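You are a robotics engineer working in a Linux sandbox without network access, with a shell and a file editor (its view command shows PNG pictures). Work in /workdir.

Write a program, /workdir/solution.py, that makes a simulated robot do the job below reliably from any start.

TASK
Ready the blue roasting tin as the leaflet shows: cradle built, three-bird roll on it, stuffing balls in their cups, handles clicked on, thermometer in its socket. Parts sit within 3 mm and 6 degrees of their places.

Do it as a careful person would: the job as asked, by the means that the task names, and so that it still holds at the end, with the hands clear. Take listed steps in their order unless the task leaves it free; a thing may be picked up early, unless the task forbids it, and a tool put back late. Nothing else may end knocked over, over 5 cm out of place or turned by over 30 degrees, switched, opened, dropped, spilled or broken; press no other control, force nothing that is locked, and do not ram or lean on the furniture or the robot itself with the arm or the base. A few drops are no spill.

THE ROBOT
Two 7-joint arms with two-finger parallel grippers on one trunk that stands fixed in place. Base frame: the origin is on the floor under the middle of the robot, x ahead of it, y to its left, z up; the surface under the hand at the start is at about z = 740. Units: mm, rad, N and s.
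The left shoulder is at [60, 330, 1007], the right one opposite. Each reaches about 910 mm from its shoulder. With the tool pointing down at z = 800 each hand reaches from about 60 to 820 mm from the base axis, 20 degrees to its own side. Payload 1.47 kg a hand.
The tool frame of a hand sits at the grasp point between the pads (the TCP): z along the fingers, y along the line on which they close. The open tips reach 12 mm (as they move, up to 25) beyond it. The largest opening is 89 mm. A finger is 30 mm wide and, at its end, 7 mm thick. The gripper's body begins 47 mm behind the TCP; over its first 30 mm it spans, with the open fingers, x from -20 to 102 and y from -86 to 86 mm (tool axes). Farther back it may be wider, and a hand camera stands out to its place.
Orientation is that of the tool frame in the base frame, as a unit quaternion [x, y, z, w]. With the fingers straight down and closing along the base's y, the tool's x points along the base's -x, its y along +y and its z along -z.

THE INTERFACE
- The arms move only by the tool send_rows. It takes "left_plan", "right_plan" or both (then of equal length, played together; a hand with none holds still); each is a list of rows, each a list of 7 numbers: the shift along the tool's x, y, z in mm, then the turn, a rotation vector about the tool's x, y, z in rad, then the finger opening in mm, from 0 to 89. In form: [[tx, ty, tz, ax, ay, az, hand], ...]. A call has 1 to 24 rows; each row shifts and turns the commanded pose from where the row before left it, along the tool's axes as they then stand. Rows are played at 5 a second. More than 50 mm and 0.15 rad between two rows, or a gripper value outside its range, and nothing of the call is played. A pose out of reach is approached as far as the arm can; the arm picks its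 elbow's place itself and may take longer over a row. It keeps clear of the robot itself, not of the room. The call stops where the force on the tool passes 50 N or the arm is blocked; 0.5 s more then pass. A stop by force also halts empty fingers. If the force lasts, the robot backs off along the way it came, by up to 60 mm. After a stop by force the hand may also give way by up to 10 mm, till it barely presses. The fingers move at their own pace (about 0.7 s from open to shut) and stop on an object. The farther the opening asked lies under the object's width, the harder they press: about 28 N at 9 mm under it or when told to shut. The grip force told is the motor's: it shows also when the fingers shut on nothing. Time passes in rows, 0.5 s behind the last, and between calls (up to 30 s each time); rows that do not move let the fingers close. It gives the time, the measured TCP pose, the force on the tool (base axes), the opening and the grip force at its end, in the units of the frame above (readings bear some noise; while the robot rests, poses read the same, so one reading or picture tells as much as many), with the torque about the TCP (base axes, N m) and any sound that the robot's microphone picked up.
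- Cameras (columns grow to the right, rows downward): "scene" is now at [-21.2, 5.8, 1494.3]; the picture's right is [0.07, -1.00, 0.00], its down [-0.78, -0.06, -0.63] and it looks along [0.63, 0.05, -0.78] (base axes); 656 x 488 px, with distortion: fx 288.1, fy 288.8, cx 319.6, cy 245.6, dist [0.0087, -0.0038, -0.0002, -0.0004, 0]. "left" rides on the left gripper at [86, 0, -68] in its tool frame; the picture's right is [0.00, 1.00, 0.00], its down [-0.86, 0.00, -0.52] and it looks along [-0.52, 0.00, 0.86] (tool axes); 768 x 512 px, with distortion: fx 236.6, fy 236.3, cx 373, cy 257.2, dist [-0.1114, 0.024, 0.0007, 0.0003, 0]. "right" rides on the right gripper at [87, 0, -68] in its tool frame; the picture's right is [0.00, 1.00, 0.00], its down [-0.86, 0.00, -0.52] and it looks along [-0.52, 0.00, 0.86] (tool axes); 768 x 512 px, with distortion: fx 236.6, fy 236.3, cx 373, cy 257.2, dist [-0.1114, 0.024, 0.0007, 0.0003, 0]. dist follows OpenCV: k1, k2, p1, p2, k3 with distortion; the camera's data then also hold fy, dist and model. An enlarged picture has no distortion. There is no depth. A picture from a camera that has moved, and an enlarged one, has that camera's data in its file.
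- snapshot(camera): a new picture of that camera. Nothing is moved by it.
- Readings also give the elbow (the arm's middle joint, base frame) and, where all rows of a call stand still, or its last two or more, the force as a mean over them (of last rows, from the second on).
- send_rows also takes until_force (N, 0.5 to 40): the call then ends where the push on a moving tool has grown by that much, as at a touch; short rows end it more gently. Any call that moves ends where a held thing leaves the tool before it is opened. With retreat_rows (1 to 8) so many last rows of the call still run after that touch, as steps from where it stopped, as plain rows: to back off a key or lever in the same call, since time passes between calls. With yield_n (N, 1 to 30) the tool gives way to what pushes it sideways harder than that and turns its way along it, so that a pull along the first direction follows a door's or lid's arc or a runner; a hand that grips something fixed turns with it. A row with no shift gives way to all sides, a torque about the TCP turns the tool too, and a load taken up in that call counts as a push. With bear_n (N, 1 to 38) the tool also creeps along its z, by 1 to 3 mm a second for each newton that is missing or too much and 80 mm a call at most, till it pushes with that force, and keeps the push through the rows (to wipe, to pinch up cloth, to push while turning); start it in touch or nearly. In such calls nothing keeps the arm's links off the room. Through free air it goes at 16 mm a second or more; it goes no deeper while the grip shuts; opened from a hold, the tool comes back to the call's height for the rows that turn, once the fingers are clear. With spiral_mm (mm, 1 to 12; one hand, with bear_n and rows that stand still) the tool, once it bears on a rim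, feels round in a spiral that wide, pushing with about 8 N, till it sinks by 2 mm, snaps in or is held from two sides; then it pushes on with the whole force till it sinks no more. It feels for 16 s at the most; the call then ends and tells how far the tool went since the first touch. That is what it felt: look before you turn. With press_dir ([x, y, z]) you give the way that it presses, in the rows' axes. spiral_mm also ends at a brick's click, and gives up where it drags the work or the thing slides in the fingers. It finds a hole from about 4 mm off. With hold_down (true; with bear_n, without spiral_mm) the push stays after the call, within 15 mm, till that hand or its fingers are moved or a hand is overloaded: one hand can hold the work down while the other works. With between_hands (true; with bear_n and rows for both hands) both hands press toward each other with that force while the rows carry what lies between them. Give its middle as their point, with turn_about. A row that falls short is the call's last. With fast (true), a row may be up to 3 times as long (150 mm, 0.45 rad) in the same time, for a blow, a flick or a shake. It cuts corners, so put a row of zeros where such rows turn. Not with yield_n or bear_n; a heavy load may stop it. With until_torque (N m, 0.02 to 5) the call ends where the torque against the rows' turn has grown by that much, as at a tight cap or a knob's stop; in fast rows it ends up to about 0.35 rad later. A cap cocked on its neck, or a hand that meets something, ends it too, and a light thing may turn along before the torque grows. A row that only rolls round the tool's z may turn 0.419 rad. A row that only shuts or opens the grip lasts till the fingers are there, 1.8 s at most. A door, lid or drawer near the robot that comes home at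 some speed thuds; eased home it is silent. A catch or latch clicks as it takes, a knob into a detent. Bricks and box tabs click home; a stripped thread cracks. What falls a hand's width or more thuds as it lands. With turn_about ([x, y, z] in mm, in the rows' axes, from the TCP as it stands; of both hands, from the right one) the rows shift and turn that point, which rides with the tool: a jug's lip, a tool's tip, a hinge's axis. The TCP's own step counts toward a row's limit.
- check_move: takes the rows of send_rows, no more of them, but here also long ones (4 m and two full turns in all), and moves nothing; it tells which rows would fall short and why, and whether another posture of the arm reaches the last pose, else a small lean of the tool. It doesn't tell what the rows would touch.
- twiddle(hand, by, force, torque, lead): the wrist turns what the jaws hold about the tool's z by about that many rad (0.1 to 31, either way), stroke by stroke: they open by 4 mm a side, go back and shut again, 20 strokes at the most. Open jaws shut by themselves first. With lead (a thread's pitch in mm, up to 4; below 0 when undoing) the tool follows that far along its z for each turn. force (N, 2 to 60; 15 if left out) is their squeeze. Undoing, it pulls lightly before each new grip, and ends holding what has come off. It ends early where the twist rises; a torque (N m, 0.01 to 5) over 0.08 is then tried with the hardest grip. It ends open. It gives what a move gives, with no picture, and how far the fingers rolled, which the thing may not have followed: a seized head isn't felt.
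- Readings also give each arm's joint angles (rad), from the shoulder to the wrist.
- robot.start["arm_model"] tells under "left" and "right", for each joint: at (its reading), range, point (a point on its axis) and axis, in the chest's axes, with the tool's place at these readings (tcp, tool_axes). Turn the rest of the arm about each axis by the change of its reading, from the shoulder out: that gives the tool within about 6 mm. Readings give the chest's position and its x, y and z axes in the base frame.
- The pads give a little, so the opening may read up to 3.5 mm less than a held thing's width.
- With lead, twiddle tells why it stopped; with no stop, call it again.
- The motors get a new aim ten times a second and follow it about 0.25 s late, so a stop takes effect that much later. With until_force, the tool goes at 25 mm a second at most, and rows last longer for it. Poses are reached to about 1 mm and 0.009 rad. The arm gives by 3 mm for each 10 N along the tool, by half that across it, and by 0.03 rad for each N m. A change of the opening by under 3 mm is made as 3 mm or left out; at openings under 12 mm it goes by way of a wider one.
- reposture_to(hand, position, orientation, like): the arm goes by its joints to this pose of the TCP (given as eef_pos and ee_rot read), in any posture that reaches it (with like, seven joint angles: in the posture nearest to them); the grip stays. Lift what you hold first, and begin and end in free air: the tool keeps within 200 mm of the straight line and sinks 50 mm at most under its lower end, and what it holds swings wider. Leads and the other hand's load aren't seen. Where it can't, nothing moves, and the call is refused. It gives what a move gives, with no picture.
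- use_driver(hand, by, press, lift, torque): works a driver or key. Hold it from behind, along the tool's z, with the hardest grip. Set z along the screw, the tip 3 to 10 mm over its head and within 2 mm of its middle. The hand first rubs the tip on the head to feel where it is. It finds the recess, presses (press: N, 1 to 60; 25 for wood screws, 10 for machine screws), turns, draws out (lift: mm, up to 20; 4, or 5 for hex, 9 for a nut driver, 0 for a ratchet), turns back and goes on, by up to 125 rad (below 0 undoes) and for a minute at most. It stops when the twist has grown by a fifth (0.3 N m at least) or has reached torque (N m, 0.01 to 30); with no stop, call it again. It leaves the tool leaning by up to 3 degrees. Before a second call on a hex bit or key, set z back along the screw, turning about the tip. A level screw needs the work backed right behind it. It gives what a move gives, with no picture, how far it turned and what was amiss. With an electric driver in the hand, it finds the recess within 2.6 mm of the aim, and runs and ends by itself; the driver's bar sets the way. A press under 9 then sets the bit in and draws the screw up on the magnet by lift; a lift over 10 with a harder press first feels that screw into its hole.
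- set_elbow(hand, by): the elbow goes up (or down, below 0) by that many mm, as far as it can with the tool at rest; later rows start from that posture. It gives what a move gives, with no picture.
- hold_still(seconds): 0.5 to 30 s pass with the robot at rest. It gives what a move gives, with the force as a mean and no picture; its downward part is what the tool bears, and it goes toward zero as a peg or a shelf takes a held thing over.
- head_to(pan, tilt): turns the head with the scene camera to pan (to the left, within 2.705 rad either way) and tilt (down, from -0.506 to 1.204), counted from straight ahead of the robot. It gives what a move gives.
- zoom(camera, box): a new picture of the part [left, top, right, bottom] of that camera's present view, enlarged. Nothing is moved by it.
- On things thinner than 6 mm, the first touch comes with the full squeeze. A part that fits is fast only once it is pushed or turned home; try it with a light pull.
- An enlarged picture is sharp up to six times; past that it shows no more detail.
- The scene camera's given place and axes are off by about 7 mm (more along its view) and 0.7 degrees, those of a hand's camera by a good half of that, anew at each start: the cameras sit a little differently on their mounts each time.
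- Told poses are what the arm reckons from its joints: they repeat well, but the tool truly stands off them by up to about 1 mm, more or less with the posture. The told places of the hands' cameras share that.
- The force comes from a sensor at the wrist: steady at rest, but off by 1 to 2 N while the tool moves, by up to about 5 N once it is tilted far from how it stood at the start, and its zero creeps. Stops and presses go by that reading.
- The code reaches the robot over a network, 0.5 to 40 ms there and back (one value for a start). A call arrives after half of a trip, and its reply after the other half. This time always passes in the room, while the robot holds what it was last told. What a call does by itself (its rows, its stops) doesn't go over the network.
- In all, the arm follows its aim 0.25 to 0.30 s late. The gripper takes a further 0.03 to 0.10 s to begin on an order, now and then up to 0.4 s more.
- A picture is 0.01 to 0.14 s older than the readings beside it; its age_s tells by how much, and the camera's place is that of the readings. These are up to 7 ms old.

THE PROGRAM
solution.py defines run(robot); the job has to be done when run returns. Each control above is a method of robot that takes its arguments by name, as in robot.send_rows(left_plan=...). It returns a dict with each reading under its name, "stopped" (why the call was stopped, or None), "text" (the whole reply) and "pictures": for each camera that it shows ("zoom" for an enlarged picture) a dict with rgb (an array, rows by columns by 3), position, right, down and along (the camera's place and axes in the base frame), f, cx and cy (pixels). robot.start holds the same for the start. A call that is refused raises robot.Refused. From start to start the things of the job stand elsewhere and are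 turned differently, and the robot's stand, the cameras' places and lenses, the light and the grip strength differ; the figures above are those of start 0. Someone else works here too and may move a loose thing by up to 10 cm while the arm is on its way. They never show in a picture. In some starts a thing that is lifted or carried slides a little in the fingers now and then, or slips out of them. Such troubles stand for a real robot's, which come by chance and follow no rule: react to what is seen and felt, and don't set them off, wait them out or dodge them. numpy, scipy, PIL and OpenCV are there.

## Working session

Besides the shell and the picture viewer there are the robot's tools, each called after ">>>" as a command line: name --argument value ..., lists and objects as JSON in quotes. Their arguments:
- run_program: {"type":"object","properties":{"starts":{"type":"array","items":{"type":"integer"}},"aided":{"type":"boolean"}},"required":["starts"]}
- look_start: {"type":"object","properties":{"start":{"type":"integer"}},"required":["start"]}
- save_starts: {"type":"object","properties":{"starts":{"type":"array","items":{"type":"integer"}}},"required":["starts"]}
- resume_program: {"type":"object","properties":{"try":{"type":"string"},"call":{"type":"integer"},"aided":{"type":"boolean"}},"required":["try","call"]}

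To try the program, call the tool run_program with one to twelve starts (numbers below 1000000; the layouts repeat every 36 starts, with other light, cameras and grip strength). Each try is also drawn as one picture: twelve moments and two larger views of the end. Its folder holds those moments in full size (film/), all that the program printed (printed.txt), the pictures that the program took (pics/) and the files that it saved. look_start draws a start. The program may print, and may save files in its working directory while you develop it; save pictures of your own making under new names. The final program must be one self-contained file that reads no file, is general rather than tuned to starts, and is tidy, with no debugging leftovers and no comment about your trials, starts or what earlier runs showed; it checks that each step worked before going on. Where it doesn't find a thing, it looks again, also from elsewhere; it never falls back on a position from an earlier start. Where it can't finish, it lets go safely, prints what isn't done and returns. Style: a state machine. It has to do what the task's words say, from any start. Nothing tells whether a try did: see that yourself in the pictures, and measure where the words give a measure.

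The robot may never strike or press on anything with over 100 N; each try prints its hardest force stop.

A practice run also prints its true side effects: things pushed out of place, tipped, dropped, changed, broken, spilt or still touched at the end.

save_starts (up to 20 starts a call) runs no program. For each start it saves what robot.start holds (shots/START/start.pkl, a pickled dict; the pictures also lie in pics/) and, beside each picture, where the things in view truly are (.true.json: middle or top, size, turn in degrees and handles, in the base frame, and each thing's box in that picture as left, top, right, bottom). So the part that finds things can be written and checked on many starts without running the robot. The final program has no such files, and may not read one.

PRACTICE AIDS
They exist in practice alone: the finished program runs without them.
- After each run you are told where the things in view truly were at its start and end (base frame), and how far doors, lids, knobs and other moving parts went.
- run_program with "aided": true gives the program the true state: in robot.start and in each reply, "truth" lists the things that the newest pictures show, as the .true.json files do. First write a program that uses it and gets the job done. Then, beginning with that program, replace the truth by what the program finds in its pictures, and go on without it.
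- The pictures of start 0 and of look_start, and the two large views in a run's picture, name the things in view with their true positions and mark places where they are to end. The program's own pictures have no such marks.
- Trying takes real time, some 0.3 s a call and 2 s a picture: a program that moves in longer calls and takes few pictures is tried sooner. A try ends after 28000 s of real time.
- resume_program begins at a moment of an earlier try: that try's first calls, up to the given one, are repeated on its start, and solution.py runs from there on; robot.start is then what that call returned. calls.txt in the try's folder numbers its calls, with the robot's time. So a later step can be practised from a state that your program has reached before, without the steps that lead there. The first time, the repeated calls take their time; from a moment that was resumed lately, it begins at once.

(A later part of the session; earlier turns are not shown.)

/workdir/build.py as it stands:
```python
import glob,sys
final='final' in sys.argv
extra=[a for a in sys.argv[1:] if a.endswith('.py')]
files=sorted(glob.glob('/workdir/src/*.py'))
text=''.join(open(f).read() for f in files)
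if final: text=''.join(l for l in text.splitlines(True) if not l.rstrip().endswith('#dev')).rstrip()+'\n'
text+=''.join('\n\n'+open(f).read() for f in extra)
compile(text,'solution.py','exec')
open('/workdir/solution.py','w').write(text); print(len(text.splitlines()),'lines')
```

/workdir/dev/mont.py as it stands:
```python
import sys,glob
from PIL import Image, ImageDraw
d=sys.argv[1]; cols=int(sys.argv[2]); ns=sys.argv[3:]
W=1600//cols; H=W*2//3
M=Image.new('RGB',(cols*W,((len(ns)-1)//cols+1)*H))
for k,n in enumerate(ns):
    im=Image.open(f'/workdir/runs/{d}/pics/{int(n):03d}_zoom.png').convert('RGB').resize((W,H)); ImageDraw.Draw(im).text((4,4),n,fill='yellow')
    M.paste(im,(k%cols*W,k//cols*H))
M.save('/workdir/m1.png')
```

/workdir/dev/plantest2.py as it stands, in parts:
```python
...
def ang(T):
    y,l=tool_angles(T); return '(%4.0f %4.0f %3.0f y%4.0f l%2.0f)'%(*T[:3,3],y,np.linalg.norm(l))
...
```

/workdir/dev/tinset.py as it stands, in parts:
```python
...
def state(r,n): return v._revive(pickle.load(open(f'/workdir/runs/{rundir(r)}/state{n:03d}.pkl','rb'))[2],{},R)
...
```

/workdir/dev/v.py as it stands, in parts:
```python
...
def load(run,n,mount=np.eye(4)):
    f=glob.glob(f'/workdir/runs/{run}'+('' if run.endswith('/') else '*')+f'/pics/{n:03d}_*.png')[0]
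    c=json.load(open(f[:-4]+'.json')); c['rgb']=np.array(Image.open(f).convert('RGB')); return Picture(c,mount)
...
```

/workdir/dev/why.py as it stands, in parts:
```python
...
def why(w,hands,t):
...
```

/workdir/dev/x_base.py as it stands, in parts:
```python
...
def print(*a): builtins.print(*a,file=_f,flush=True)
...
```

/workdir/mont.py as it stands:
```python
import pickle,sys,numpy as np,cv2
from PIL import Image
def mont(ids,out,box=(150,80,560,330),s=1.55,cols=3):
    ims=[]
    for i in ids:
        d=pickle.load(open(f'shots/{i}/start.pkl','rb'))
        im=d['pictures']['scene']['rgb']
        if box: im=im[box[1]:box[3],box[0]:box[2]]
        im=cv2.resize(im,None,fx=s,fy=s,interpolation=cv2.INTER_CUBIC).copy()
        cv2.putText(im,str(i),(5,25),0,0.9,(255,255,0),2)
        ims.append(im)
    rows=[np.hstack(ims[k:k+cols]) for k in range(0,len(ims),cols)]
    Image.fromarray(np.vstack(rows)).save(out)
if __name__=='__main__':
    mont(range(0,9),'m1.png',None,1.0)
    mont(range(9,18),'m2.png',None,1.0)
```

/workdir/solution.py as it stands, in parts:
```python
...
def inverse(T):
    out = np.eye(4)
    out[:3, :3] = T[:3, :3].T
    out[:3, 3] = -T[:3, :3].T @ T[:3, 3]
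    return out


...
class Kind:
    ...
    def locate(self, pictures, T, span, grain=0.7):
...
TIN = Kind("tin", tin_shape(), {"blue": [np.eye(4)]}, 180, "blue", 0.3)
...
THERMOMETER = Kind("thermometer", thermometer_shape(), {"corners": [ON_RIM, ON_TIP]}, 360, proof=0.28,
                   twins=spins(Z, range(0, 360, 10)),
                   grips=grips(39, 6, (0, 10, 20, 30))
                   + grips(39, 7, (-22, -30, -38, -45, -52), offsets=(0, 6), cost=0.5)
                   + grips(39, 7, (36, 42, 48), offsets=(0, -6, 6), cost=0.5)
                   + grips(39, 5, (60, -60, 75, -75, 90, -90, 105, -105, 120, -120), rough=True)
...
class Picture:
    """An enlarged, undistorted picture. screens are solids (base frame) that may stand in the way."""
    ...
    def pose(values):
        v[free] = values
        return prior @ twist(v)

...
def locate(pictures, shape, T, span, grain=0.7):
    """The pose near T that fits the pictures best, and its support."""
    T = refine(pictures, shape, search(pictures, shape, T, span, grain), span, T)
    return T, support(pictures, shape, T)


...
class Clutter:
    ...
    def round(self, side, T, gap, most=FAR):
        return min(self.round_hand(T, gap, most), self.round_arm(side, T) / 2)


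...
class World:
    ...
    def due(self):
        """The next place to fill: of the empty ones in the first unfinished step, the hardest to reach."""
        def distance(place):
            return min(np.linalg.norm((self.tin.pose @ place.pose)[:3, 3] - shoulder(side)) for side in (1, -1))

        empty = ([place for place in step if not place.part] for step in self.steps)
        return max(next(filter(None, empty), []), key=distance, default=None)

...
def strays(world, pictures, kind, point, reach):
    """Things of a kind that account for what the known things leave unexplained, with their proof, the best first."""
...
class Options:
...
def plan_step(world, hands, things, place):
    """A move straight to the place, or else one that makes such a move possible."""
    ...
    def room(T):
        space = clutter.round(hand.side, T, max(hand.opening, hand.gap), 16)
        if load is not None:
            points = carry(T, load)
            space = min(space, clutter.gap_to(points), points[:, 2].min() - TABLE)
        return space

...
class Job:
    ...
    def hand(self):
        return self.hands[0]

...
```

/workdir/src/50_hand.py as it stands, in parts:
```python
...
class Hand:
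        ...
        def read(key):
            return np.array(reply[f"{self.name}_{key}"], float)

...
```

View /workdir/m1.png

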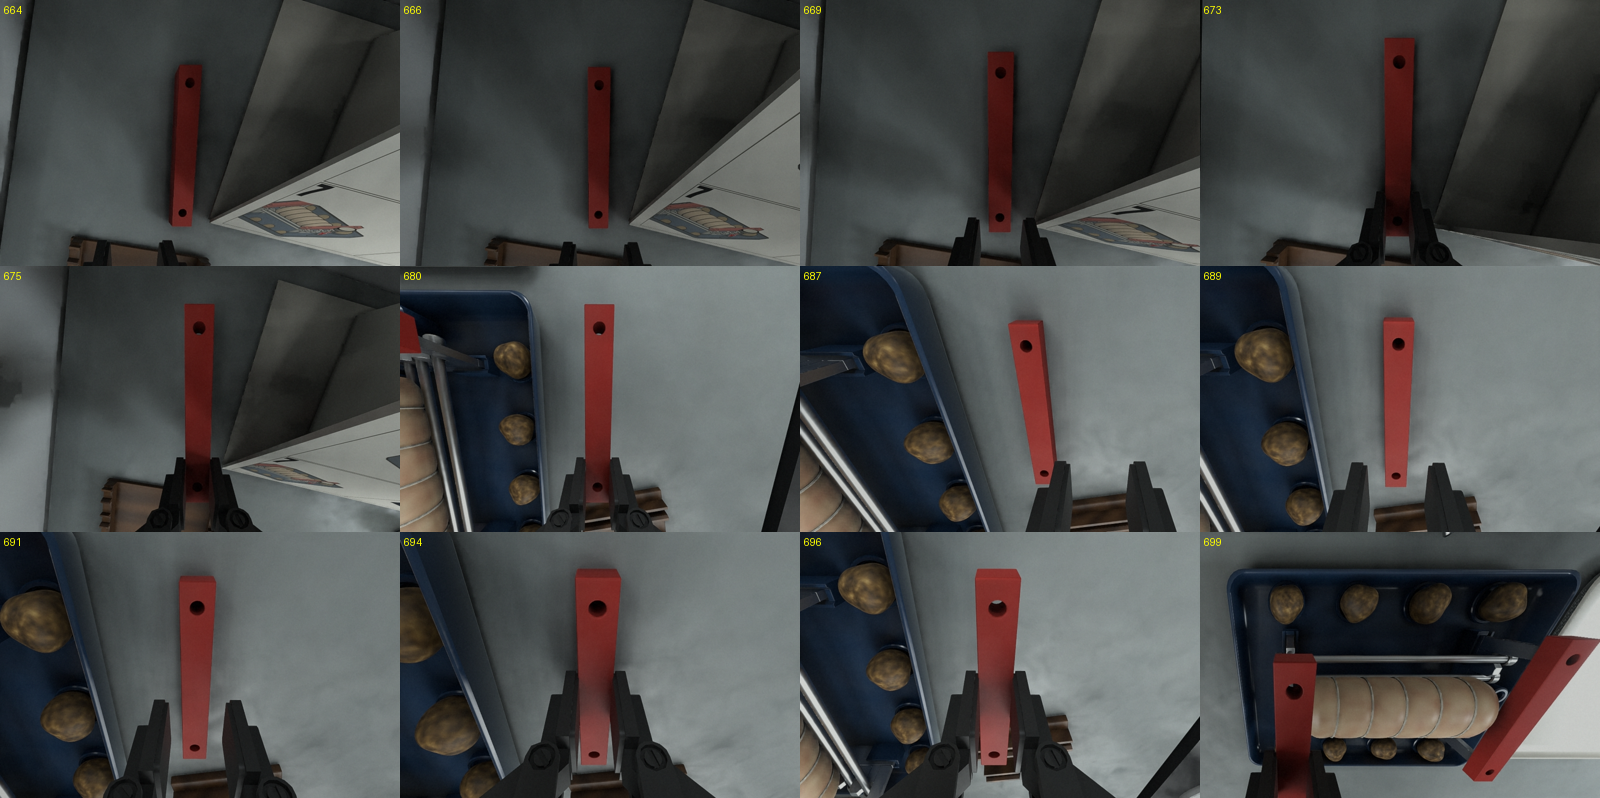

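```bash
cd /workdir && ls runs/102_start249/pics/*.png | sed 's/.*\///' | awk -F_ '$1>720 {printf "%s ", $1}'; echo; ls runs/102_start249/pics/*.png | sed 's/.*\///' | awk -F_ '$1<110 {printf "%s ", $1}'; echo;  awk '$2>1160 && $4=="zoom"' runs/102_start249/calls.txt | awk '{printf "%s:%s ", $1,$2}'; python3 dev/mont.py 102_start249 4 726 728 731 733 735 738 744 747 750 753 756 832
```

```text
726 728 731 733 735 738 744 747 750 753 756 761 764 768 771 774 777 783 786 789 793 796 799 805 808 811 814 817 820 826 829 832 
000 000 000 007 008 009 010 011 012 016 020 025 029 036 040 045 049 050 051 052 053 054 055 056 060 065 070 074 078 082 084 087 090 092 095 096 
672:1167.2 674:1169.0 677:1177.5 679:1179.4 681:1184.4 684:1188.2 690:1196.5 692:1198.6 695:1205.1 698:1210.0 701:1214.8 706:1254.7 709:1259.3 712:1264.0 715:1298.7 718:1303.3 721:1308.1 726:1348.0 729:1352.7 732:1357.3 736:1395.0 739:1399.7 742:1404.3 747:1444.2 750:1448.8 753:1453.5 756:1488.2 759:1492.8 762:1497.5 767:1537.4 770:1542.0 773:1546.6 
```

View /workdir/m1.png

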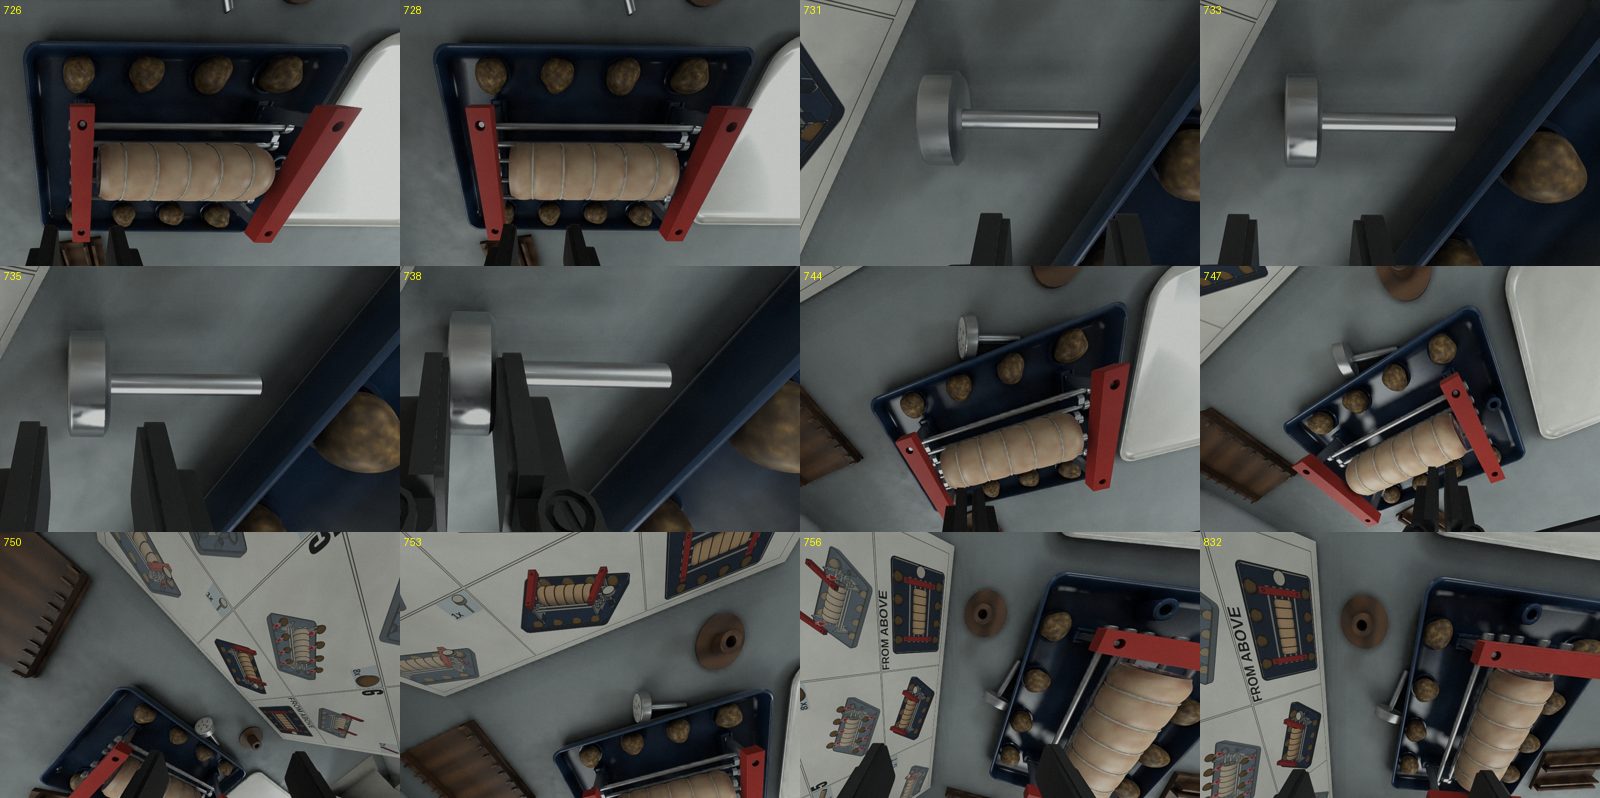

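```bash
cd /workdir && cat dev/plantest2.py | head -40; cat dev/why.py; for r in runs/*_start{33,69,141,213}; do [ -d $r ] && echo $r $(ls $r/state*.pkl 2>/dev/null | tail -1); done
```

```text
import sys; sys.path.insert(0,'/workdir/dev')
from tinset import *
v.log=lambda *a:None
def ang(T):
    y,l=tool_angles(T); return '(%4.0f %4.0f %3.0f y%4.0f l%2.0f)'%(*T[:3,3],y,np.linalg.norm(l))
def job_of(k):
    for r in sorted(glob.glob(f'/workdir/runs/0[2-9][0-9]_start{k}'),reverse=True):
        r=r.split('/')[-1]
        for n in range(4):
            try: j=state(r,n)
            except Exception as e: break
            if j.world.tin and not j.world.placed and not j.world.held and not any(j.world.missing(kd) for kd in PARTS[:5]):
                j.world.steps=leaflet_steps(); return j
def play(w,hands,verbose=False,stop=None):
    for h in hands: h.aim=h.pose=h.gate.copy()
    out=[]
    for it in range(30):
        pl=w.due()
        if not pl or pl.kind is stop: break
        kind=pl.kind; t0=time.time(); things=[t for t in w.loose if t.kind is kind]
        if not things: out.append('no '+kind.name); break
        m=plan_step(w,hands,things,pl)
        if not m: out.append(kind.name+':NONE'); t=things[0]; out.append(str(t.pose[:3,3].round())+str((w.tin.pose@pl.pose)[:3,3].round())); w.loose.remove(t); pl.part=t; t.pose=w.tin.pose@pl.pose; continue
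        t1=time.time(); h=m.hand; s=h.name[0]
        if h is not hands[0]:
            if plan_path(hands[0],hands[0].gate,w.clutter()) is None: s+='!park'
            hands[0].aim=hands[0].gate.copy(); hands.reverse()
        if not m.grip:
            h.opening=h.gap=m.opening; s+='!to'*(plan_path(h,backed(m.pick),w.clutter()) is None); h.aim=backed(m.put); d=(m.put-m.pick)[:3,3]; L=np.linalg.norm(d); d=d/L
            loc=carry(inverse(m.thing.pose),carry(m.pick,(0,0,24))); dl=m.thing.pose[:3,:3].T@d
            c=carry(m.thing.pose,(np.clip(loc[0],-66,66),-9*np.sign(dl[1]),0) if abs(dl[1])>.7 else (-66*np.sign(dl[0]),0,0)); t=m.thing
            for i in range(10): t=pushed(t,c+i*d*(L-2.5)/10,d*(L-2.5)/10)
            m.thing.pose=t.pose; out.append(s+'>drag(%.0f,%.0f,%.0f)'%(loc[0],*(L*dl[:2]))); continue
        h.opening=h.gap=m.grip.width+kind.margin
        if plan_path(h,backed(m.pick),w.clutter()) is None: s+='!to'+ang(h.aim)+ang(backed(m.pick))
        w.loose.remove(m.thing); held=inverse(m.pick)@m.thing.pose; h.opening=h.gap=m.grip.width
        h.aim=raised(m.pick,50)
        if plan_path(h,raised(m.put,50),w.clutter(),carry(held,kind.shape.skin[::2])) is None: s+='!carry'+ang(h.aim)+ang(raised(m.put,50))
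        h.aim=backed(m.put); m.thing.pose=m.put@held
        if m.place: m.place.part=m.thing; m.thing.pose=w.tin.pose@m.place.pose
import sys; sys.path.insert(0,'/workdir/dev')
from plantest2 import *
# why.py RUN STATE KIND : best room of each grip for the loose thing
def why(w,hands,t):
    kind=t.kind; cl=w.clutter(t)
    for gi,g in enumerate(kind.grips):
        rows=[]
        for h in hands:
            for tw in kind.twins:
                T=t.pose@tw@g.pose; lean=np.degrees(np.arccos(-T[2,2]))
                if lean>62: continue
                st=[float(strain(h.side,P)) for P in (T,backed(T),raised(T,50))]
                wide=g.width+kind.margin
                rh=min(cl.round_hand(P,gp,12) for P,gp in ((T,wide),(T,g.width),(backed(T,20),wide),(backed(T),wide),(raised(T,20),g.width)))
                ra=min(cl.round_arm(h.side,P) for P in (T,backed(T),raised(T,50)))
                rows.append((np.isfinite(st).all(),round(min(rh,ra/2 if np.isfinite(ra) else -99),1),h.name[0],ang(T),np.round(st,1),round(rh,1),round(ra,1)))
        rows.sort(key=lambda r:(not r[0],-r[1]))
        if rows: print(gi,'R' if g.rough else ' ',*rows[0][2:])
if __name__=='__main__':
    j=state(sys.argv[1],int(sys.argv[2])); w=j.world
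    print('room',pv(w.room.pose),'tin',pv(w.tin.pose),'stand',w.stand and pv(w.stand.pose),len(w.lumps))
    for t in w.loose:
        if t.kind.name==sys.argv[3]: print(pv(t.pose)); why(w,j.hands,t)
runs/060_start33 runs/060_start33/state096.pkl
runs/074_start33
runs/064_start69 runs/064_start69/state100.pkl
runs/073_start141 runs/073_start141/state102.pkl
```

```bash
cd /workdir && python3 build.py >/dev/null; cat dev/tinset.py | head -30; cat > dev/t249.py <<'EOF'
import sys; sys.path.insert(0,'/workdir/dev')
from why import *
import json
from PIL import Image
for n in range(102,90,-1):
    j=state('073_start141',n); w=j.world
    if w.due() and w.due().kind is THERMOMETER and not w.held and any(t.kind is THERMOMETER for t in w.loose): break
print(n,'tin',pv(w.tin.pose),[pv(t.pose) for t in w.loose],pv(w.room.pose),[pv(l.pose) for l in w.leaflets])
def pic(n):
    d=json.load(open(f'/workdir/runs/102_start249/pics/{n}_zoom.json')); d['rgb']=np.array(Image.open(f'/workdir/runs/102_start249/pics/{n}_zoom.png').convert('RGB'))
    p=Picture(d); T,pr=locate([p],TIN.shape,w.tin.pose,[15,15,8,1,1,3]); p.pose=w.tin.pose@inverse(T)@p.pose; print(n,pr); return p
ps=[pic(n) for n in (750,753,756)]
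w.loose=[]
f=strays(w,ps,THERMOMETER,np.array([695,100,740.]),50)
print([(pv(t.pose),round(p,2)) for t,p in f])
t=f[0][0]; w.loose=[t]; pickle.dump(t.pose,open('/tmp/t249.pkl','wb'))
for h in j.hands: h.failures=[]
why(w,j.hands,t)
t0=time.time(); m=plan_step(w,j.hands,[t],w.due()); print(m and (m.hand.name,ang(m.pick),ang(m.put)),time.time()-t0)
EOF
timeout 500 python3 dev/t249.py 2>&1 | tail -70; cp /tmp/final_102.py solution.py
```

```text
import sys; sys.path.insert(0,'/workdir/dev')
from fits import *
class R: start={}
def state(r,n): return v._revive(pickle.load(open(f'/workdir/runs/{rundir(r)}/state{n:03d}.pkl','rb'))[2],{},R)
def tinset(r,truth):
    L=open(f'/workdir/runs/{rundir(r)}/log.txt').read().split('\n'); F=[f for f in fits(r) if f[0]=='tin']; k=-1; out=[]; cp=None; st=''
    for l in L:
        if l.startswith('== '): st=l[3:]
        if l.startswith('checkpoint'): cp=int(l.split()[1])
        m=re.match(r' +([lr]) t .* gap ([\d.]+)',l)
        if m: side,gap=m.group(1),float(m.group(2))
        if l.startswith('  fit tin'):
            k+=1
            if st not in('CARRY','CHECK'): continue
            job=state(r,cp+(st=='CHECK')); h=[h for h in job.hands if h.name[0]==side][0]
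            p=pic(r,F[k][1][0],F[k][2][0]); p.tool=p.told@inverse(h.camera_on_tool)
            fingers=Shape(mesh=100.0)
            for (low,high),s in itertools.product(finger_boxes(gap),(1,-1)): fingers.box(low*[1,s,1],high*[1,s,1])
            p.fingers=list(fingers.solids_at(p.tool)); job.world.move_tin(truth)
            job.world.shade([p],job.world.tin,job.held if st=='CARRY' else None); p.number=F[k][1][0]; p.fields={}
            out.append((r,side,st,len(job.world.placed),p.number,p.pose,p.screens,[(t.kind.name,t.pose) for t in job.world.placed]))
    return out
if __name__=='__main__':
    T=flat(665,60,740,-90)
    S=tinset('011',T)+tinset('015',T); pickle.dump(S,open('/workdir/dev/tinset.pkl','wb')); print(len(S))
3   l ( 699  130 773 y  73 l45) [0.4 1.4 0.3] -6.0 41.0
4   l ( 698  131 770 y-115 l54) [1.4 1.7 1.3] -6.5 41.4
5   l ( 696  128 775 y-115 l54) [1.4 1.6 1.3] -6.1 45.0
6   l ( 699  130 772 y-107 l45) [0.9 1.8 0.7] -6.0 41.0
7   l ( 698  126 776 y-107 l45) [0.8 1.6 0.7] -6.0 43.3
8   l ( 695  129 773 y-119 l40) [1.8 1.7 1.6] -6.3 57.4
9   l ( 694  124 777 y-113 l38) [1.2 1.1 1.1] -5.9 71.8
10   l ( 696  127 775 y-112 l31) [1.  1.  0.9] -6.4 73.3
11   l ( 694  122 778 y-112 l31) [1.  1.  0.9] -4.9 74.1
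12   l ( 695  125 776 y-112 l25) [0.8 0.7 0.7] -6.4 77.0
13   l ( 690  121 777 y-116 l29) [1.4 1.3 1.2] -4.8 61.2
14   l ( 695  129 773 y  61 l42) [0.3 0.3 0.3] -6.3 58.1
15   l ( 697  124 777 y  73 l39) [0.3 0.6 0.3] -5.8 54.6
16   l ( 700  133 769 y  73 l39) [0.3 0.8 0.3] -6.3 50.0
17   l ( 696  128 774 y  67 l34) [0.3 0.3 0.3] -6.4 72.2
18   l ( 694  123 777 y  67 l34) [0.3 0.3 0.3] -5.1 72.8
19   l ( 699  132 771 y  73 l33) [0.3 0.3 0.3] -6.3 58.1
20   l ( 695  126 775 y  68 l28) [0.3 0.3 0.3] -6.4 74.8
21   l ( 693  121 778 y  68 l28) [0.3 0.3 0.3] -4.9 75.8
22   l ( 699  131 772 y  73 l27) [0.3 0.3 0.3] -6.3 66.8
23 R l ( 691  125 777 y  65 l23) [0.4 0.3 0.3] -5.2 66.2
24 R l ( 691  125 777 y-115 l23) [1.2 0.9 0.9] -5.2 66.2
25 R l ( 695  118 779 y  73 l 1) [0.2 0.2 0.2] -4.5 102.8
26 R l ( 695  118 779 y-107 l 1) [0.2 0.2 0.2] -4.5 102.8
27 R l ( 688  116 777 y  70 l24) [1.1 0.8 0.7] -3.9 73.4
28 R l ( 694  113 778 y-108 l15) [0.2 0.2 0.2] -4.6 90.0
29 R l ( 689  110 776 y  72 l31) [1.  0.9 0.9] -3.2 50.7
30 R r ( 695  108 776 y-108 l32) [2.  0.7 1.9] -3.5 70.9
31 R r ( 694  105 773 y  71 l46) [0.5 0.5 0.4] -3.6 42.0
32 R r ( 694  105 773 y-109 l46) [0.5 0.5 0.5] -10.0 42.0
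33 R l ( 693  110 791 y -18 l15) [0.1 0.1 0.1] -0.1 100.0
34 R l ( 693  110 791 y -18 l15) [0.1 0.1 0.1] -0.1 100.0
35 R l ( 693  110 791 y -18 l15) [0.1 0.1 0.1] -0.1 100.0
36 R l ( 683   81 764 y-107 l30) [0.5 0.4 0.4] -10.4 75.0
37 R l ( 682   81 764 y -99 l29) [0.4 0.4 0.4] -9.8 64.9
38 R l ( 685   80 764 y-116 l30) [0.6 1.4 0.5] -10.6 61.4
39 R l ( 683   88 769 y-111 l17) [0.4 0.3 0.3] -6.1 80.6
40 R l ( 684   87 769 y-102 l15) [0.3 0.3 0.3] -6.1 92.8
41 R l ( 681   88 769 y-120 l20) [0.9 0.8 0.7] -6.1 70.9
42 R l ( 686   90 772 y-107 l 1) [0.2 0.2 0.2] -6.3 100.4
43 R l ( 685   90 772 y-105 l 2) [0.1 0.1 0.1] -6.3 98.0
44 R l ( 687   89 772 y-110 l 3) [0.2 0.2 0.2] -6.2 101.8
45 R l ( 683   79 769 y-107 l 1) [0.2 0.2 0.2] -5.5 92.7
46 R l ( 682   80 769 y-105 l 2) [0.1 0.1 0.1] -6.3 90.2
47 R l ( 684   79 769 y-110 l 3) [0.2 0.2 0.2] -6.4 94.2
48 R l ( 686   90 773 y-108 l15) [0.2 0.2 0.2] -6.5 76.8
49 R l ( 686   90 773 y-108 l15) [0.2 0.2 0.2] -6.4 75.0
50 R l ( 684   91 773 y-109 l16) [0.2 0.2 0.2] -6.2 70.6
51 R l ( 683   79 770 y-108 l15) [0.2 0.2 0.2] -5.5 71.5
52 R l ( 679   80 769 y-109 l19) [0.2 0.2 0.2] -5.8 62.9
53 R l ( 684   79 770 y-107 l15) [0.2 0.4 0.2] -6.1 73.5
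54 R r ( 688   84 770 y-108 l32) [0.5 0.5 0.6] -6.4 63.4
55 R r ( 687   84 770 y-111 l31) [0.6 0.6 0.7] -6.2 60.6
56 R r ( 689   84 770 y-104 l32) [1.  0.4 1. ] -5.7 67.4
57 R l ( 681   74 768 y-108 l30) [0.3 1.  0.3] -8.3 49.2
58 R r ( 684   73 767 y-111 l31) [0.6 0.5 0.7] -8.2 58.5
59 R r ( 682   74 768 y-104 l30) [0.4 0.4 0.4] -6.8 52.2
60 R r ( 686   78 767 y-109 l46) [0.5 0.5 0.5] -20.8 46.6
61 R r ( 685   79 767 y-115 l45) [0.5 0.5 0.5] -14.7 41.7
62 R r ( 684   79 767 y-101 l44) [0.5 0.5 0.5] -15.1 38.6
63 R r ( 679   68 764 y-108 l45) [0.6 0.5 0.6] -19.8 38.5
64 R l ( 678   68 764 y-114 l44) [0.7 1.9 0.5] -20.2 35.2
65 R r ( 680   68 764 y-101 l44) [0.5 0.5 0.5] -17.3 42.8
66 R r ( 681   72 762 y-108 l60) [0.6 0.6 0.6] -81.6 39.4
67 R r ( 684   72 762 y-123 l60) [0.6 0.6 0.6] -77.1 52.7
68 R l ( 678   74 762 y -92 l60) [0.6 1.4 0.6] -77.4 26.5
69 R r ( 676   58 758 y-108 l60) [0.6 0.6 0.6] -89.8 53.0
70 R r ( 679   57 758 y-123 l60) [0.6 0.6 0.6] -85.3 60.4
71 R l ( 673   59 758 y -92 l60) [0.9 2.1 0.7] -85.6 39.9
None 29.65053629875183
```

```bash
cd /workdir && cat dev/e_hands.py; cat dev/rollseq.py | head -30; ls -d runs/101_* | tr '\n' ' '; for s in 236 14; do echo; echo == $s; cut -c1-150 runs/101_start$s/printed.txt | head -14; done
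```

```text
def run(robot):
    job = Job(robot); job.start(); w = job.world
    tr = robot.snapshot(camera="scene")["truth"]; tr = tr["things"] if isinstance(tr, dict) else tr
    tr = [t for t in tr if "roll" in t["name"]][0]
    out = open("trials.txt", "w"); print(tr, file=out, flush=True)
    mid, yaw = tr["centre"], tr["yaw"]
    T = flat(mid[0], mid[1], 772.3, yaw); rng = np.random.default_rng(1)
    for name in ORDER:
        h = [x for x in job.hands if x.name == name][0]; job.use(h)
        picks = [T @ flip @ turn(X, s) @ g.pose for flip in HALF_TURNS for s in range(-30, 31, 5) for g in ROLL.grips + grips(46.5, 9, (28, -28))]
        cost = [strain(h.side, P) + strain(h.side, backed(P)) + 0.06 * np.degrees(np.arccos(-P[2, 2].clip(-1, 1))) for P in picks]
        pick = picks[int(np.argmin(cost))]; print(name, pv(pick), min(cost), file=out, flush=True)
        if not np.isfinite(min(cost)): continue
        h.opening = 70.5; job.travel(backed(pick)); h.go(backed(pick, 32))
        for n in range(COUNT):
            h.go(backed(pick, rng.normal(0, .5)), 40); F0 = h.force
            h.open_to(45)
            rd = lambda: "%.1f/%.1f%s" % (h.gap, h.squeeze, "!" if h.stopped else "")
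            res = [rd()]; ev = bool(h.stopped)
            for _ in range(2):
                h.play([h.aim]); res.append(rd()); ev |= bool(h.stopped)
            h.go(raised(h.aim, 10), 60); res += ["up", rd(), "%.1f" % (h.force[2] - F0[2])]; ev |= h.squeeze < 3.8 or h.gap < 45.2; h.go(raised(pick, -.5), 40)
            print(*res, "EVENT" * int(ev), file=out, flush=True)
            h.open_to(70.5)
            if ev: break
        h.go(backed(h.aim, 70))
        if ev: break
ORDER, COUNT = ("left", "right"), 10
import glob,re,sys
for r in sys.argv[1:]:
    kind=None; out=[]; t0=0
    for l in open(f'/workdir/runs/{r}/log.txt'):
        m=re.match(r'move (\w+) (\w+) ',l)
        if m: kind=m.group(2)
        if kind!='roll': continue
        if l.startswith('== '): st=l[3:].strip(); out.append('<'+st[:4]+'>')
        m=re.match(r' +([lr]) t (\S+) .*F \[(.*?)\].*gap (\S+) (\S+) q \[.*?\](.*)',l)
        if m:
            t=float(m.group(2))
            if float(m.group(4))<56: out.append('%s/%s%s(%.1fs,%s)'%(m.group(4),m.group(5),'!'*('left the' in m.group(6)),t-t0,m.group(3).split()[2]))
            t0=t
    print(r,' '.join(out)[:750],'\n')
runs/101_start110 runs/101_start14 runs/101_start142 runs/101_start178 runs/101_start236 
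== 236

== 14
```

```bash
cd /workdir && for s in 236 14 110 142 178; do echo == $s; tail -n +2 runs/101_start$s/trials.txt | cut -c1-150 | head -14; done; python3 dev/rollseq.py 100_start236 100_start217 100_start233; grep -h -B1 -A3 "left the tool" runs/100_start236/log.txt | head -12 | cut -c1-260
```

```text
== 236
left (625.9 -245.1 784.3 yaw -100.1 z 0.303 -0.358 -0.883) 3.3113192592366794
43.1/20.5 46.8/5.8! 44.5/5.1 up 44.5/4.1 -4.3 EVENT
== 14
left (673.6 -235.3 783.9 yaw -98.7 z 0.397 -0.342 -0.852) 4.879656407130615
45.3/6.1! 44.4/4.2 44.4/4.2 up 44.1/4.0 -4.5 EVENT
== 110
left (625.7 -235.3 784.7 yaw -95.4 z 0.243 -0.342 -0.908) 2.9260216094418428
46.4/7.2 46.4/7.4 46.4/6.9 up 46.1/6.3 -4.1 
46.1/7.7 46.4/6.5 46.4/6.1 up 46.4/5.2 -3.1 
46.4/4.6! 46.1/2.8 46.1/3.3 up 45.5/2.1 -3.4 EVENT
== 142
left (674.6 -185.3 784.3 yaw -97.1 z 0.321 -0.342 -0.883) 2.880082905363511
46.4/5.6 46.4/5.5 46.4/6.0 up 46.0/4.6! -4.2 
46.0/6.4! 45.1/3.0 45.1/4.1 up 44.9/2.9! -3.3 EVENT
== 178
left (674.6 -185.3 784.3 yaw -97.1 z 0.321 -0.342 -0.883) 2.880082905363511
45.4/6.5! 44.3/4.7 44.3/4.1 up 43.9/4.0 -4.1 EVENT
100_start236 <AIM> 16.0/0.1(502.3s,-0.2) 16.0/0.2(1.8s,0.3) <GRAS> 45.6/9.9(1.0s,2.4) 46.8/5.3!(0.9s,0.9) 47.6/7.0!(1.0s,1.2) 46.8/3.9!(1.1s,-0.4) 47.6/5.5!(1.0s,-0.1) 46.5/6.4!(1.1s,-0.5) <LIFT> 47.6/8.1!(0.9s,-1.) 45.6/2.7(0.8s,0.) 45.6/3.3(1.0s,-0.4) <RELE> <CHOO> <AIM> <GRAS> <RECO> <CHOO> <SEAR> <CHOO> <CONF> <CHOO> <CONF> <CHOO> <AIM> <GRAS> 45.6/2.6(1.2s,0.6) 45.6/3.4(0.8s,0.6) 48.4/2.4(2.2s,-0.4) 43.1/5.3(0.9s,0.7) 43.1/5.2(0.8s,0.8) <LIFT> 42.8/5.2(1.9s,-4.5) <CARR> 42.8/4.5(5.6s,-4.5) 42.8/5.0(3.2s,-4.7) 42.8/4.7(3.3s,-4.7) 42.8/4.8!(4.5s,-4.6) <RECO> 42.8/4.7(2.5s,-4.5) <CARR> 42.8/4.7(3.6s,-4.7) 42.8/4.5(4.2s,-4.6) <CARR> 42.8/4.8(2.2s,-4.9) <SEAT> 42.8/4.7(2.6s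,-4.4) 42.8/4.8(3.8s,-4.7) <RELE> <CHOO> <AIM> <GRAS> <RECO> <CHOO> <SEAR> <CHOO> 

100_start217 <AIM> <GRAS> 47.3/7.5(0.9s,2.) 47.3/7.0(0.8s,1.8) <LIFT> 47.3/6.2(1.8s,-4.5) <CARR> 46.9/6.2(4.5s,-4.5) 46.2/5.6(3.8s,-4.4) <CARR> 46.2/5.4(1.6s,-4.6) <SEAT> 46.2/5.5(2.1s,-4.5) 46.2/5.5(1.0s,-4.6) 46.9/5.3(3.0s,-2.9) <RELE> <CHEC> <CHOO> 

100_start233 <AIM> 16.0/0.1(522.7s,0.2) 16.0/0.0(1.8s,0.1) <GRAS> 47.5/6.1(0.9s,2.4) 46.4/6.5(0.7s,2.5) 46.4/6.6(0.7s,2.4) <LIFT> 46.4/6.0(1.9s,-4.2) <CARR> 46.4/5.5(4.6s,-4.) 46.4/6.1(4.2s,-4.) <SEAT> 46.4/5.9(2.0s,-4.) 46.4/6.3(3.7s,-1.7) <RELE> <CHEC> <CHOO> 

play 1 {}
    r t 523.1 [ 629.11 -249.58  783.21] e [-0.22 -0.23  0.04  0.29  0.   -0.06] F [ 0.4 -0.7  0.9] M [0.   0.04 0.01] gap 46.8 5.3 q [0.077 0.592 0.079 1.780 -0.087 0.782 -1.318] stopped in row 1 (right hand): the held thing left the tool; the commanded pose i
play 1 {}
    r t 524.1 [ 628.61 -249.58  783.51] e [-0.26 -0.72 -0.26  0.53  0.08 -0.23] F [-0.8  0.   1.2] M [-0.02  0.13 -0.01] gap 47.6 7.0 q [0.075 0.592 0.079 1.778 -0.086 0.787 -1.319] stopped in row 1 (right hand): the held thing left the tool; the commanded pos
play 1 {}
    r t 525.2 [ 628.71 -249.58  783.61] e [-0.25 -0.62 -0.36  0.5   0.07 -0.05] F [ 0.5 -0.1 -0.4] M [-0.02 -0.03 -0.01] gap 46.8 3.9 q [0.075 0.592 0.079 1.777 -0.086 0.789 -1.318] stopped in row 1 (right hand): the held thing left the tool; the commanded pos
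play 1 {}
    r t 526.2 [ 628.61 -249.58  783.51] e [-0.26 -0.72 -0.26  0.5   0.07 -0.05] F [ 0.  -0.3 -0.1] M [0.08 0.01 0.02] gap 47.6 5.5 q [0.075 0.593 0.079 1.775 -0.086 0.791 -1.319] stopped in row 1 (right hand): the held thing left the tool; the commanded pose i
play 1 {}
    r t 527.3 [ 628.61 -249.68  783.41] e [-0.35 -0.72 -0.16  0.66  0.07 -0.05] F [ 1.2  0.  -0.5] M [-0.03  0.02 -0.01] gap 46.5 6.4 q [0.075 0.593 0.079 1.775 -0.086 0.792 -1.319] stopped in row 1 (right hand): the held thing left the tool; the commanded pos
held [ 0.35  0.7   0.23 -0.7  -0.07  0.07]
    zoom 92 [121, 123, 629, 461]
```

```bash
cd /workdir && cat > dev/prone.py <<'EOF'
import glob,re,numpy as np
rows={}
for d in sorted(glob.glob('/workdir/runs/*_start*')):
    run=int(d.split('/')[-1][:3]); s=int(d.split('start')[-1])
    if run<53: continue
    try: L=open(d+'/log.txt').read().split('\n')
    except: continue
    kind=None; st=''; fr=[]; ro=[]; ba=[]; ev=0; other=0; first=True
    for l in L:
        m=re.match(r'move (\w+) (\w+) ',l)
        if m: kind=m.group(2)
        if l.startswith('== '): st=l[3:].strip()
        m=re.match(r' +([lr]) t (\S+) .*F \[(.*?)\].*gap (\S+) (\S+) q \[.*?\](.*)',l)
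        if not m: continue
        g,f=float(m.group(4)),float(m.group(5)); left='left the' in m.group(6)
        if kind=='frame' and st=='CARRY': fr.append(f)
        if kind=='ball' and st=='CARRY': ba.append((g,f))
        if kind=='roll' and st=='GRASP' and g<52: ro.append((g,f)); ev+=left
        if kind!='roll' and left: other+=1
    if fr and ro: rows[s]=(run,np.median(fr),ro[0],ro[min(1,len(ro)-1)],ev,other,np.median(ba,0).round(1) if ba else None)
for s,r in sorted(rows.items(),key=lambda x:x[1][1]): print(s,r[0],'%.1f'%r[1],r[2],r[3],'CHATTER'*(r[4]>0),'slips%d'%r[5] if r[5] else '',sep=' ',end=' | ')
EOF
python3 dev/prone.py
```

```text
151 75 21.7 (48.1, 6.7) (48.1, 6.3)  slips1 | 69 64 21.7 (47.6, 6.3) (47.6, 5.5)   | 231 100 22.3 (47.7, 4.7) (47.7, 5.1)   | 150 75 22.6 (47.2, 5.3) (47.6, 5.5)  slips1 | 229 100 22.6 (46.8, 5.9) (46.8, 6.0)  slips1 | 233 100 23.4 (47.5, 6.1) (46.4, 6.5)  slips1 | 220 100 23.4 (46.4, 7.1) (46.4, 6.1)  slips2 | 149 75 23.6 (47.2, 5.5) (47.2, 5.5)  slips1 | 22 53 23.8 (47.2, 6.1) (47.2, 5.2)   | 127 73 24.2 (46.8, 6.9) (46.8, 6.7)  slips2 | 31 60 24.7 (48.0, 6.3) (48.0, 6.2)   | 107 73 24.7 (48.0, 7.4) (46.8, 7.6)  slips1 | 234 100 25.0 (47.1, 5.9) (47.1, 6.7)  slips2 | 33 60 25.1 (46.8, 5.6) (46.8, 5.7)   | 144 75 25.2 (46.8, 6.2) (46.8, 6.0)  slips1 | 26 53 25.5 (47.5, 6.6) (47.5, 6.2)   | 182 98 25.6 (47.2, 6.4) (46.8, 5.9) CHATTER  | 20 53 25.7 (47.1, 5.8) (47.1, 4.9)   | 215 98 25.9 (48.1, 7.2) (47.7, 6.6)  slips1 | 18 53 25.9 (47.9, 7.4) (47.6, 5.7)   | 227 100 26.6 (47.2, 6.0) (47.2, 6.1)  slips3 | 204 98 26.7 (47.3, 7.2) (47.3, 6.5)  slips1 | 155 75 27.1 (46.8, 6.5) (46.8, 5.6)  slips2 | 56 64 27.2 (46.9, 6.3) (46.9, 6.7)   | 119 73 27.2 (47.2, 5.6) (47.2, 5.2)  slips1 | 192 98 27.3 (47.1, 5.5) (47.1, 5.8)   | 114 73 27.3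 (47.2, 5.9) (47.2, 5.6)  slips1 | 35 60 27.4 (46.8, 8.6) (46.5, 7.6) CHATTER  | 108 73 27.4 (46.4, 5.8) (46.4, 6.3)  slips1 | 59 64 27.4 (47.3, 6.2) (47.3, 5.2)   | 110 73 27.4 (46.1, 4.1) (45.5, 2.6) CHATTER  | 196 98 27.4 (47.6, 7.4) (47.6, 6.8)   | 225 100 27.4 (47.2, 6.1) (47.2, 6.1)  slips1 | 178 75 27.5 (47.9, 2.5) (43.9, 2.5) CHATTER  | 145 75 27.5 (46.8, 7.1) (46.8, 7.0)  slips3 | 167 75 27.5 (46.2, 6.3) (46.2, 6.6)  slips1 | 219 100 27.5 (46.1, 9.2) (46.8, 7.4)   | 185 98 27.5 (46.8, 7.8) (46.8, 6.6)  slips1 | 223 100 27.5 (47.6, 6.7) (46.8, 8.1)   | 25 53 27.6 (47.2, 5.9) (47.2, 6.2)   | 29 60 27.6 (47.3, 6.2) (47.3, 5.6)  slips1 | 32 60 27.6 (47.2, 6.3) (47.2, 5.9)   | 64 64 27.6 (47.3, 6.2) (46.7, 6.8)   | 112 73 27.6 (47.1, 5.9) (47.1, 5.7)   | 121 73 27.6 (47.2, 6.2) (47.2, 5.6)   | 141 73 27.6 (46.4, 6.4) (46.8, 6.2)  slips2 | 147 75 27.6 (47.6, 6.7) (47.3, 6.9)  slips1 | 217 100 27.6 (47.3, 7.5) (47.3, 7.0)  slips1 | 36 64 27.6 (47.1, 5.7) (47.1, 5.1)  slips1 | 70 64 27.6 (47.2, 6.0) (47.2, 6.2)  slips7 | 71 64 27.6 (46.4, 7.4) (46.4, 7.5) CHATTER  | 209 98 27.6 (46.5, 6.0) (46.5, 6.2)  slips3 | 49 64 27.7 (46.9, 5.9) (46.9, 6.5)  slips1 | 131 73 27.7 (47.2, 6.5) (46.7, 6.3)  slips1 | 142 73 27.7 (40.7, 14.7) (47.3, 2.6) CHATTER  | 163 75 27.7 (47.7, 7.9) (47.4, 7.3)  slips2 | 23 53 27.7 (47.3, 6.3) (46.9, 7.2)  slips1 | 37 64 27.7 (46.8, 8.1) (46.8, 8.4)   | 34 60 27.8 (47.4, 6.0) (47.4, 6.1)   | 190 98 27.8 (46.8, 7.2) (46.8, 6.7)  slips1 | 19 53 27.8 (47.5, 6.7) (47.5, 6.5)  slips1 | 30 60 27.8 (47.2, 6.3) (47.2, 6.3)   | 40 64 27.8 (46.0, 7.7) (46.4, 6.8)   | 188 98 27.8 (47.1, 6.2) (47.1, 5.2)  slips1 | 194 98 27.8 (47.2, 6.6) (47.2, 5.6)   | 222 100 27.8 (47.2, 5.7) (47.2, 5.5)   | 236 100 27.8 (45.6, 9.9) (46.8, 5.3) CHATTER  | 24 53 27.9 (46.9, 8.5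) (46.9, 9.2)  slips2 | 180 98 27.9 (47.2, 4.4) (46.1, 6.4)  slips4 | 27 60 28.0 (47.7, 6.8) (47.7, 7.2)   | 28 60 28.0 (47.2, 5.7) (47.2, 5.6)  slips1 | 136 73 28.0 (47.2, 5.8) (47.2, 5.4)  slips1 | 199 98 28.0 (47.5, 6.9) (47.5, 6.9)   | 153 75 28.1 (47.3, 6.5) (47.3, 6.4)   | 146 75 28.2 (46.7, 7.2) (46.7, 6.3)  slips3 | 
```

```bash
cd /workdir && for r in $(ls -d runs/0[7-9]*_start*/trials.txt | sed 's/runs\///; s/_start.*//' | sort -u); do f=$(ls runs/${r}_start*/trials.txt | head -1); d=$(dirname $f); echo "$r starts $(ls -d runs/${r}_start* | sed 's/.*start//' | tr '\n' ,) $(tail -1 $d/solution.py | cut -c1-170)"; done
```

```text
074 starts 12,13,15,2,20,22,28,33,34,4,5,8, def TRIAL(deep, rng): return (rng.choice(["B", "C"]), 14) if deep else (rng.choice(["A", "B", "C"]), rng.choice([7, 9.4]))
076 starts 178, PLAN = [(d, 45) for d in (9, 9, 8, 8, 9.5, 9.5, 10, 10, 10.5, 10.5, 11, 11, 11, 11, 11.5, 11.5, 12, 12, 12.5, 12.5, 13, 13, 14, 14, 15, 15, 16, 16)]
077 starts 178, PLAN = [(d, t) for t in (49, 48, 47, 46) for d in (9, 8, 11, 8, 10, 12, 9, 13)]
078 starts 178, PLAN = [(d, t) for t in (44.3, 44.3, 43.6) for d in (9, 8, 11, 8, 10, 12, 9, 13, 14, 7)]
079 starts 178, PLAN = [(t, d, 45) for t in (20, -20, 28, -28, 12, -12) for d in (9, 8, 10, 8.5, 9.5, 7.5)] + [(0, 9, 45)] * 8
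080 starts 178, PLAN = [(0, 9, 42.5)] * 8
081 starts 178, VARIANT = dict(start=61)
082 starts 178, VARIANT = dict(pitch=25, depth=8)
083 starts 178, VARIANT = dict(depth=20)
084 starts 178, VARIANT = dict(start=89)
085 starts 178, VARIANT = dict(depth=3.5)
086 starts 178, VARIANT = dict(yaw=12, start=76)
087 starts 178, VARIANT = dict(tilt=-38)
088 starts 178, VARIANT = dict(depth=13, rows=[(45,2,0),(45,5,0),(45,5,0)])
089 starts 178,     h.open_to(70.5); np.save("frames.npy", np.array([cv2.resize(f, (480, 320), interpolation=cv2.INTER_AREA) for f in frames])); out.close()
090 starts 178, COUNT, START, TARGET = 6, 89.0, 45.0
091 starts 178, Hand.note = note
092 starts 178, SEQS = [(60, 57, 54, 51), (59, 56, 53, 50), (58, 55, 52)]
093 starts 178, SEQS, WAITS = [(54, 51, 48)] * 6, 1
094 starts 178, VARIANT = dict(yaw=12, start=80)
095 starts 178, VARIANT = dict(side=4, start=80)
096 starts 178, VARIANT = dict(along=13.7)
097 starts 178, SEQS, WAITS = [(56, 53, 50)] * 6, 1
```

```bash
cd /workdir && for r in 077 092 093 097; do echo == $r; tail -n +2 runs/${r}_start178/trials.txt | cut -c1-170 | head -12; done
```

```text
== 077
== 092
57.0: dt1.4 57.2/0.2 57.2/0.3 57.2/0.7 57.2/0.2
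54.0: dt0.8 54.0/2.5 54.0/2.0 54.0/2.4 54.0/2.2
51.0: dt1.0 50.0/3.2 50.4/3.5 50.4/3.9 50.4/3.4

59.0: dt1.4 59.0/0.0 59.0/0.1 59.0/0.0 59.0/0.0
56.0: dt1.4 56.9/1.9 56.9/1.6 56.9/1.2 56.9/1.4
53.0: dt1.0 51.8/3.6 51.5/2.7 51.5/2.6 51.5/2.9
50.0: dt1.0 50.4/4.2 50.4/4.0 50.4/4.8 50.4/5.0

58.0: dt1.0 58.3/0.0 58.3/0.1 58.3/0.2 58.3/0.0
55.0: dt1.4 54.4/1.9 54.7/2.2 54.7/2.2 54.4/2.6
52.0: dt1.6 53.3/2.9! 52.6/1.8 52.6/2.3 52.6/2.6
== 093
| 54: 1.0s 54.4/1.5 54.4/1.0 | 51: 1.3s 51.5/2.4 51.5/2.5 | 48: 1.0s 47.2/4.0 46.8/4.5 | up 46.4/2.7! -4.2 50.0/9.0 0.2
| 54: 1.0s 53.6/0.1 53.6/0.0 | 51: 1.4s 51.5/1.9 51.5/1.4 | 48: 1.0s 46.8/2.9 46.4/2.7 | up 46.4/2.5! -4.5 48.2/3.8 2.3
| 54: 1.0s 54.0/0.1 54.0/0.1 | 51: 0.9s 51.5/0.5 51.5/0.6 | 48: 1.0s 46.4/2.9 46.8/3.2 | up 46.4/2.6! -4.4 48.2/5.4 1.8
| 54: 1.0s 53.6/0.0 53.6/0.9 | 51: 1.4s 51.5/1.6 51.5/1.2 | 48: 1.0s 46.4/2.9 46.4/3.0 | up 46.4/2.1 -4.2 46.4/3.1! -4.1
| 54: 1.1s 54.0/0.2 54.0/0.8 | 51: 0.8s 51.5/1.0 51.5/1.1 | 48: 1.3s 49.0/2.6! 49.0/1.9 | up 49.0/2.5 -4.5 49.0/1.8 -1.0
== 097
| 56: 1.0s 56.5/1.4 56.5/1.0 | 53: 0.8s 53.6/2.6 53.3/2.2 | 50: 1.3s 51.5/2.7! 51.8/6.4! | up 50.4/2.6! -4.0 50.4/1.7 -1.7
| 56: 1.0s 56.2/0.1 56.2/0.1 | 53: 1.5s 52.9/0.3! 53.6/2.2 | 50: 1.0s 49.0/3.4 49.0/3.4 | up 48.2/2.5! -4.5 49.0/2.8 -4.2
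| 56: 1.0s 56.2/1.6 56.2/1.2 | 53: 1.5s 53.3/0.7! 53.6/1.9 | 50: 1.7s 50.8/1.6! 50.8/2.0 | up 50.8/2.1 -2.7 50.8/1.5 -1.1
| 56: 1.0s 56.5/0.9 56.5/1.5 | 53: 0.9s 53.6/0.4 53.6/0.5 | 50: 1.4s 50.8/2.2! 50.8/1.8 | up 50.8/2.2 -2.1 50.4/0.7 -1.5
| 56: 1.0s 56.5/1.5 56.5/0.9 | 53: 0.9s 53.6/1.1 53.6/0.7 | 50: 1.0s 49.0/3.3 48.2/2.8 | up 48.2/2.4! -4.1 50.4/3.3 1.7
```

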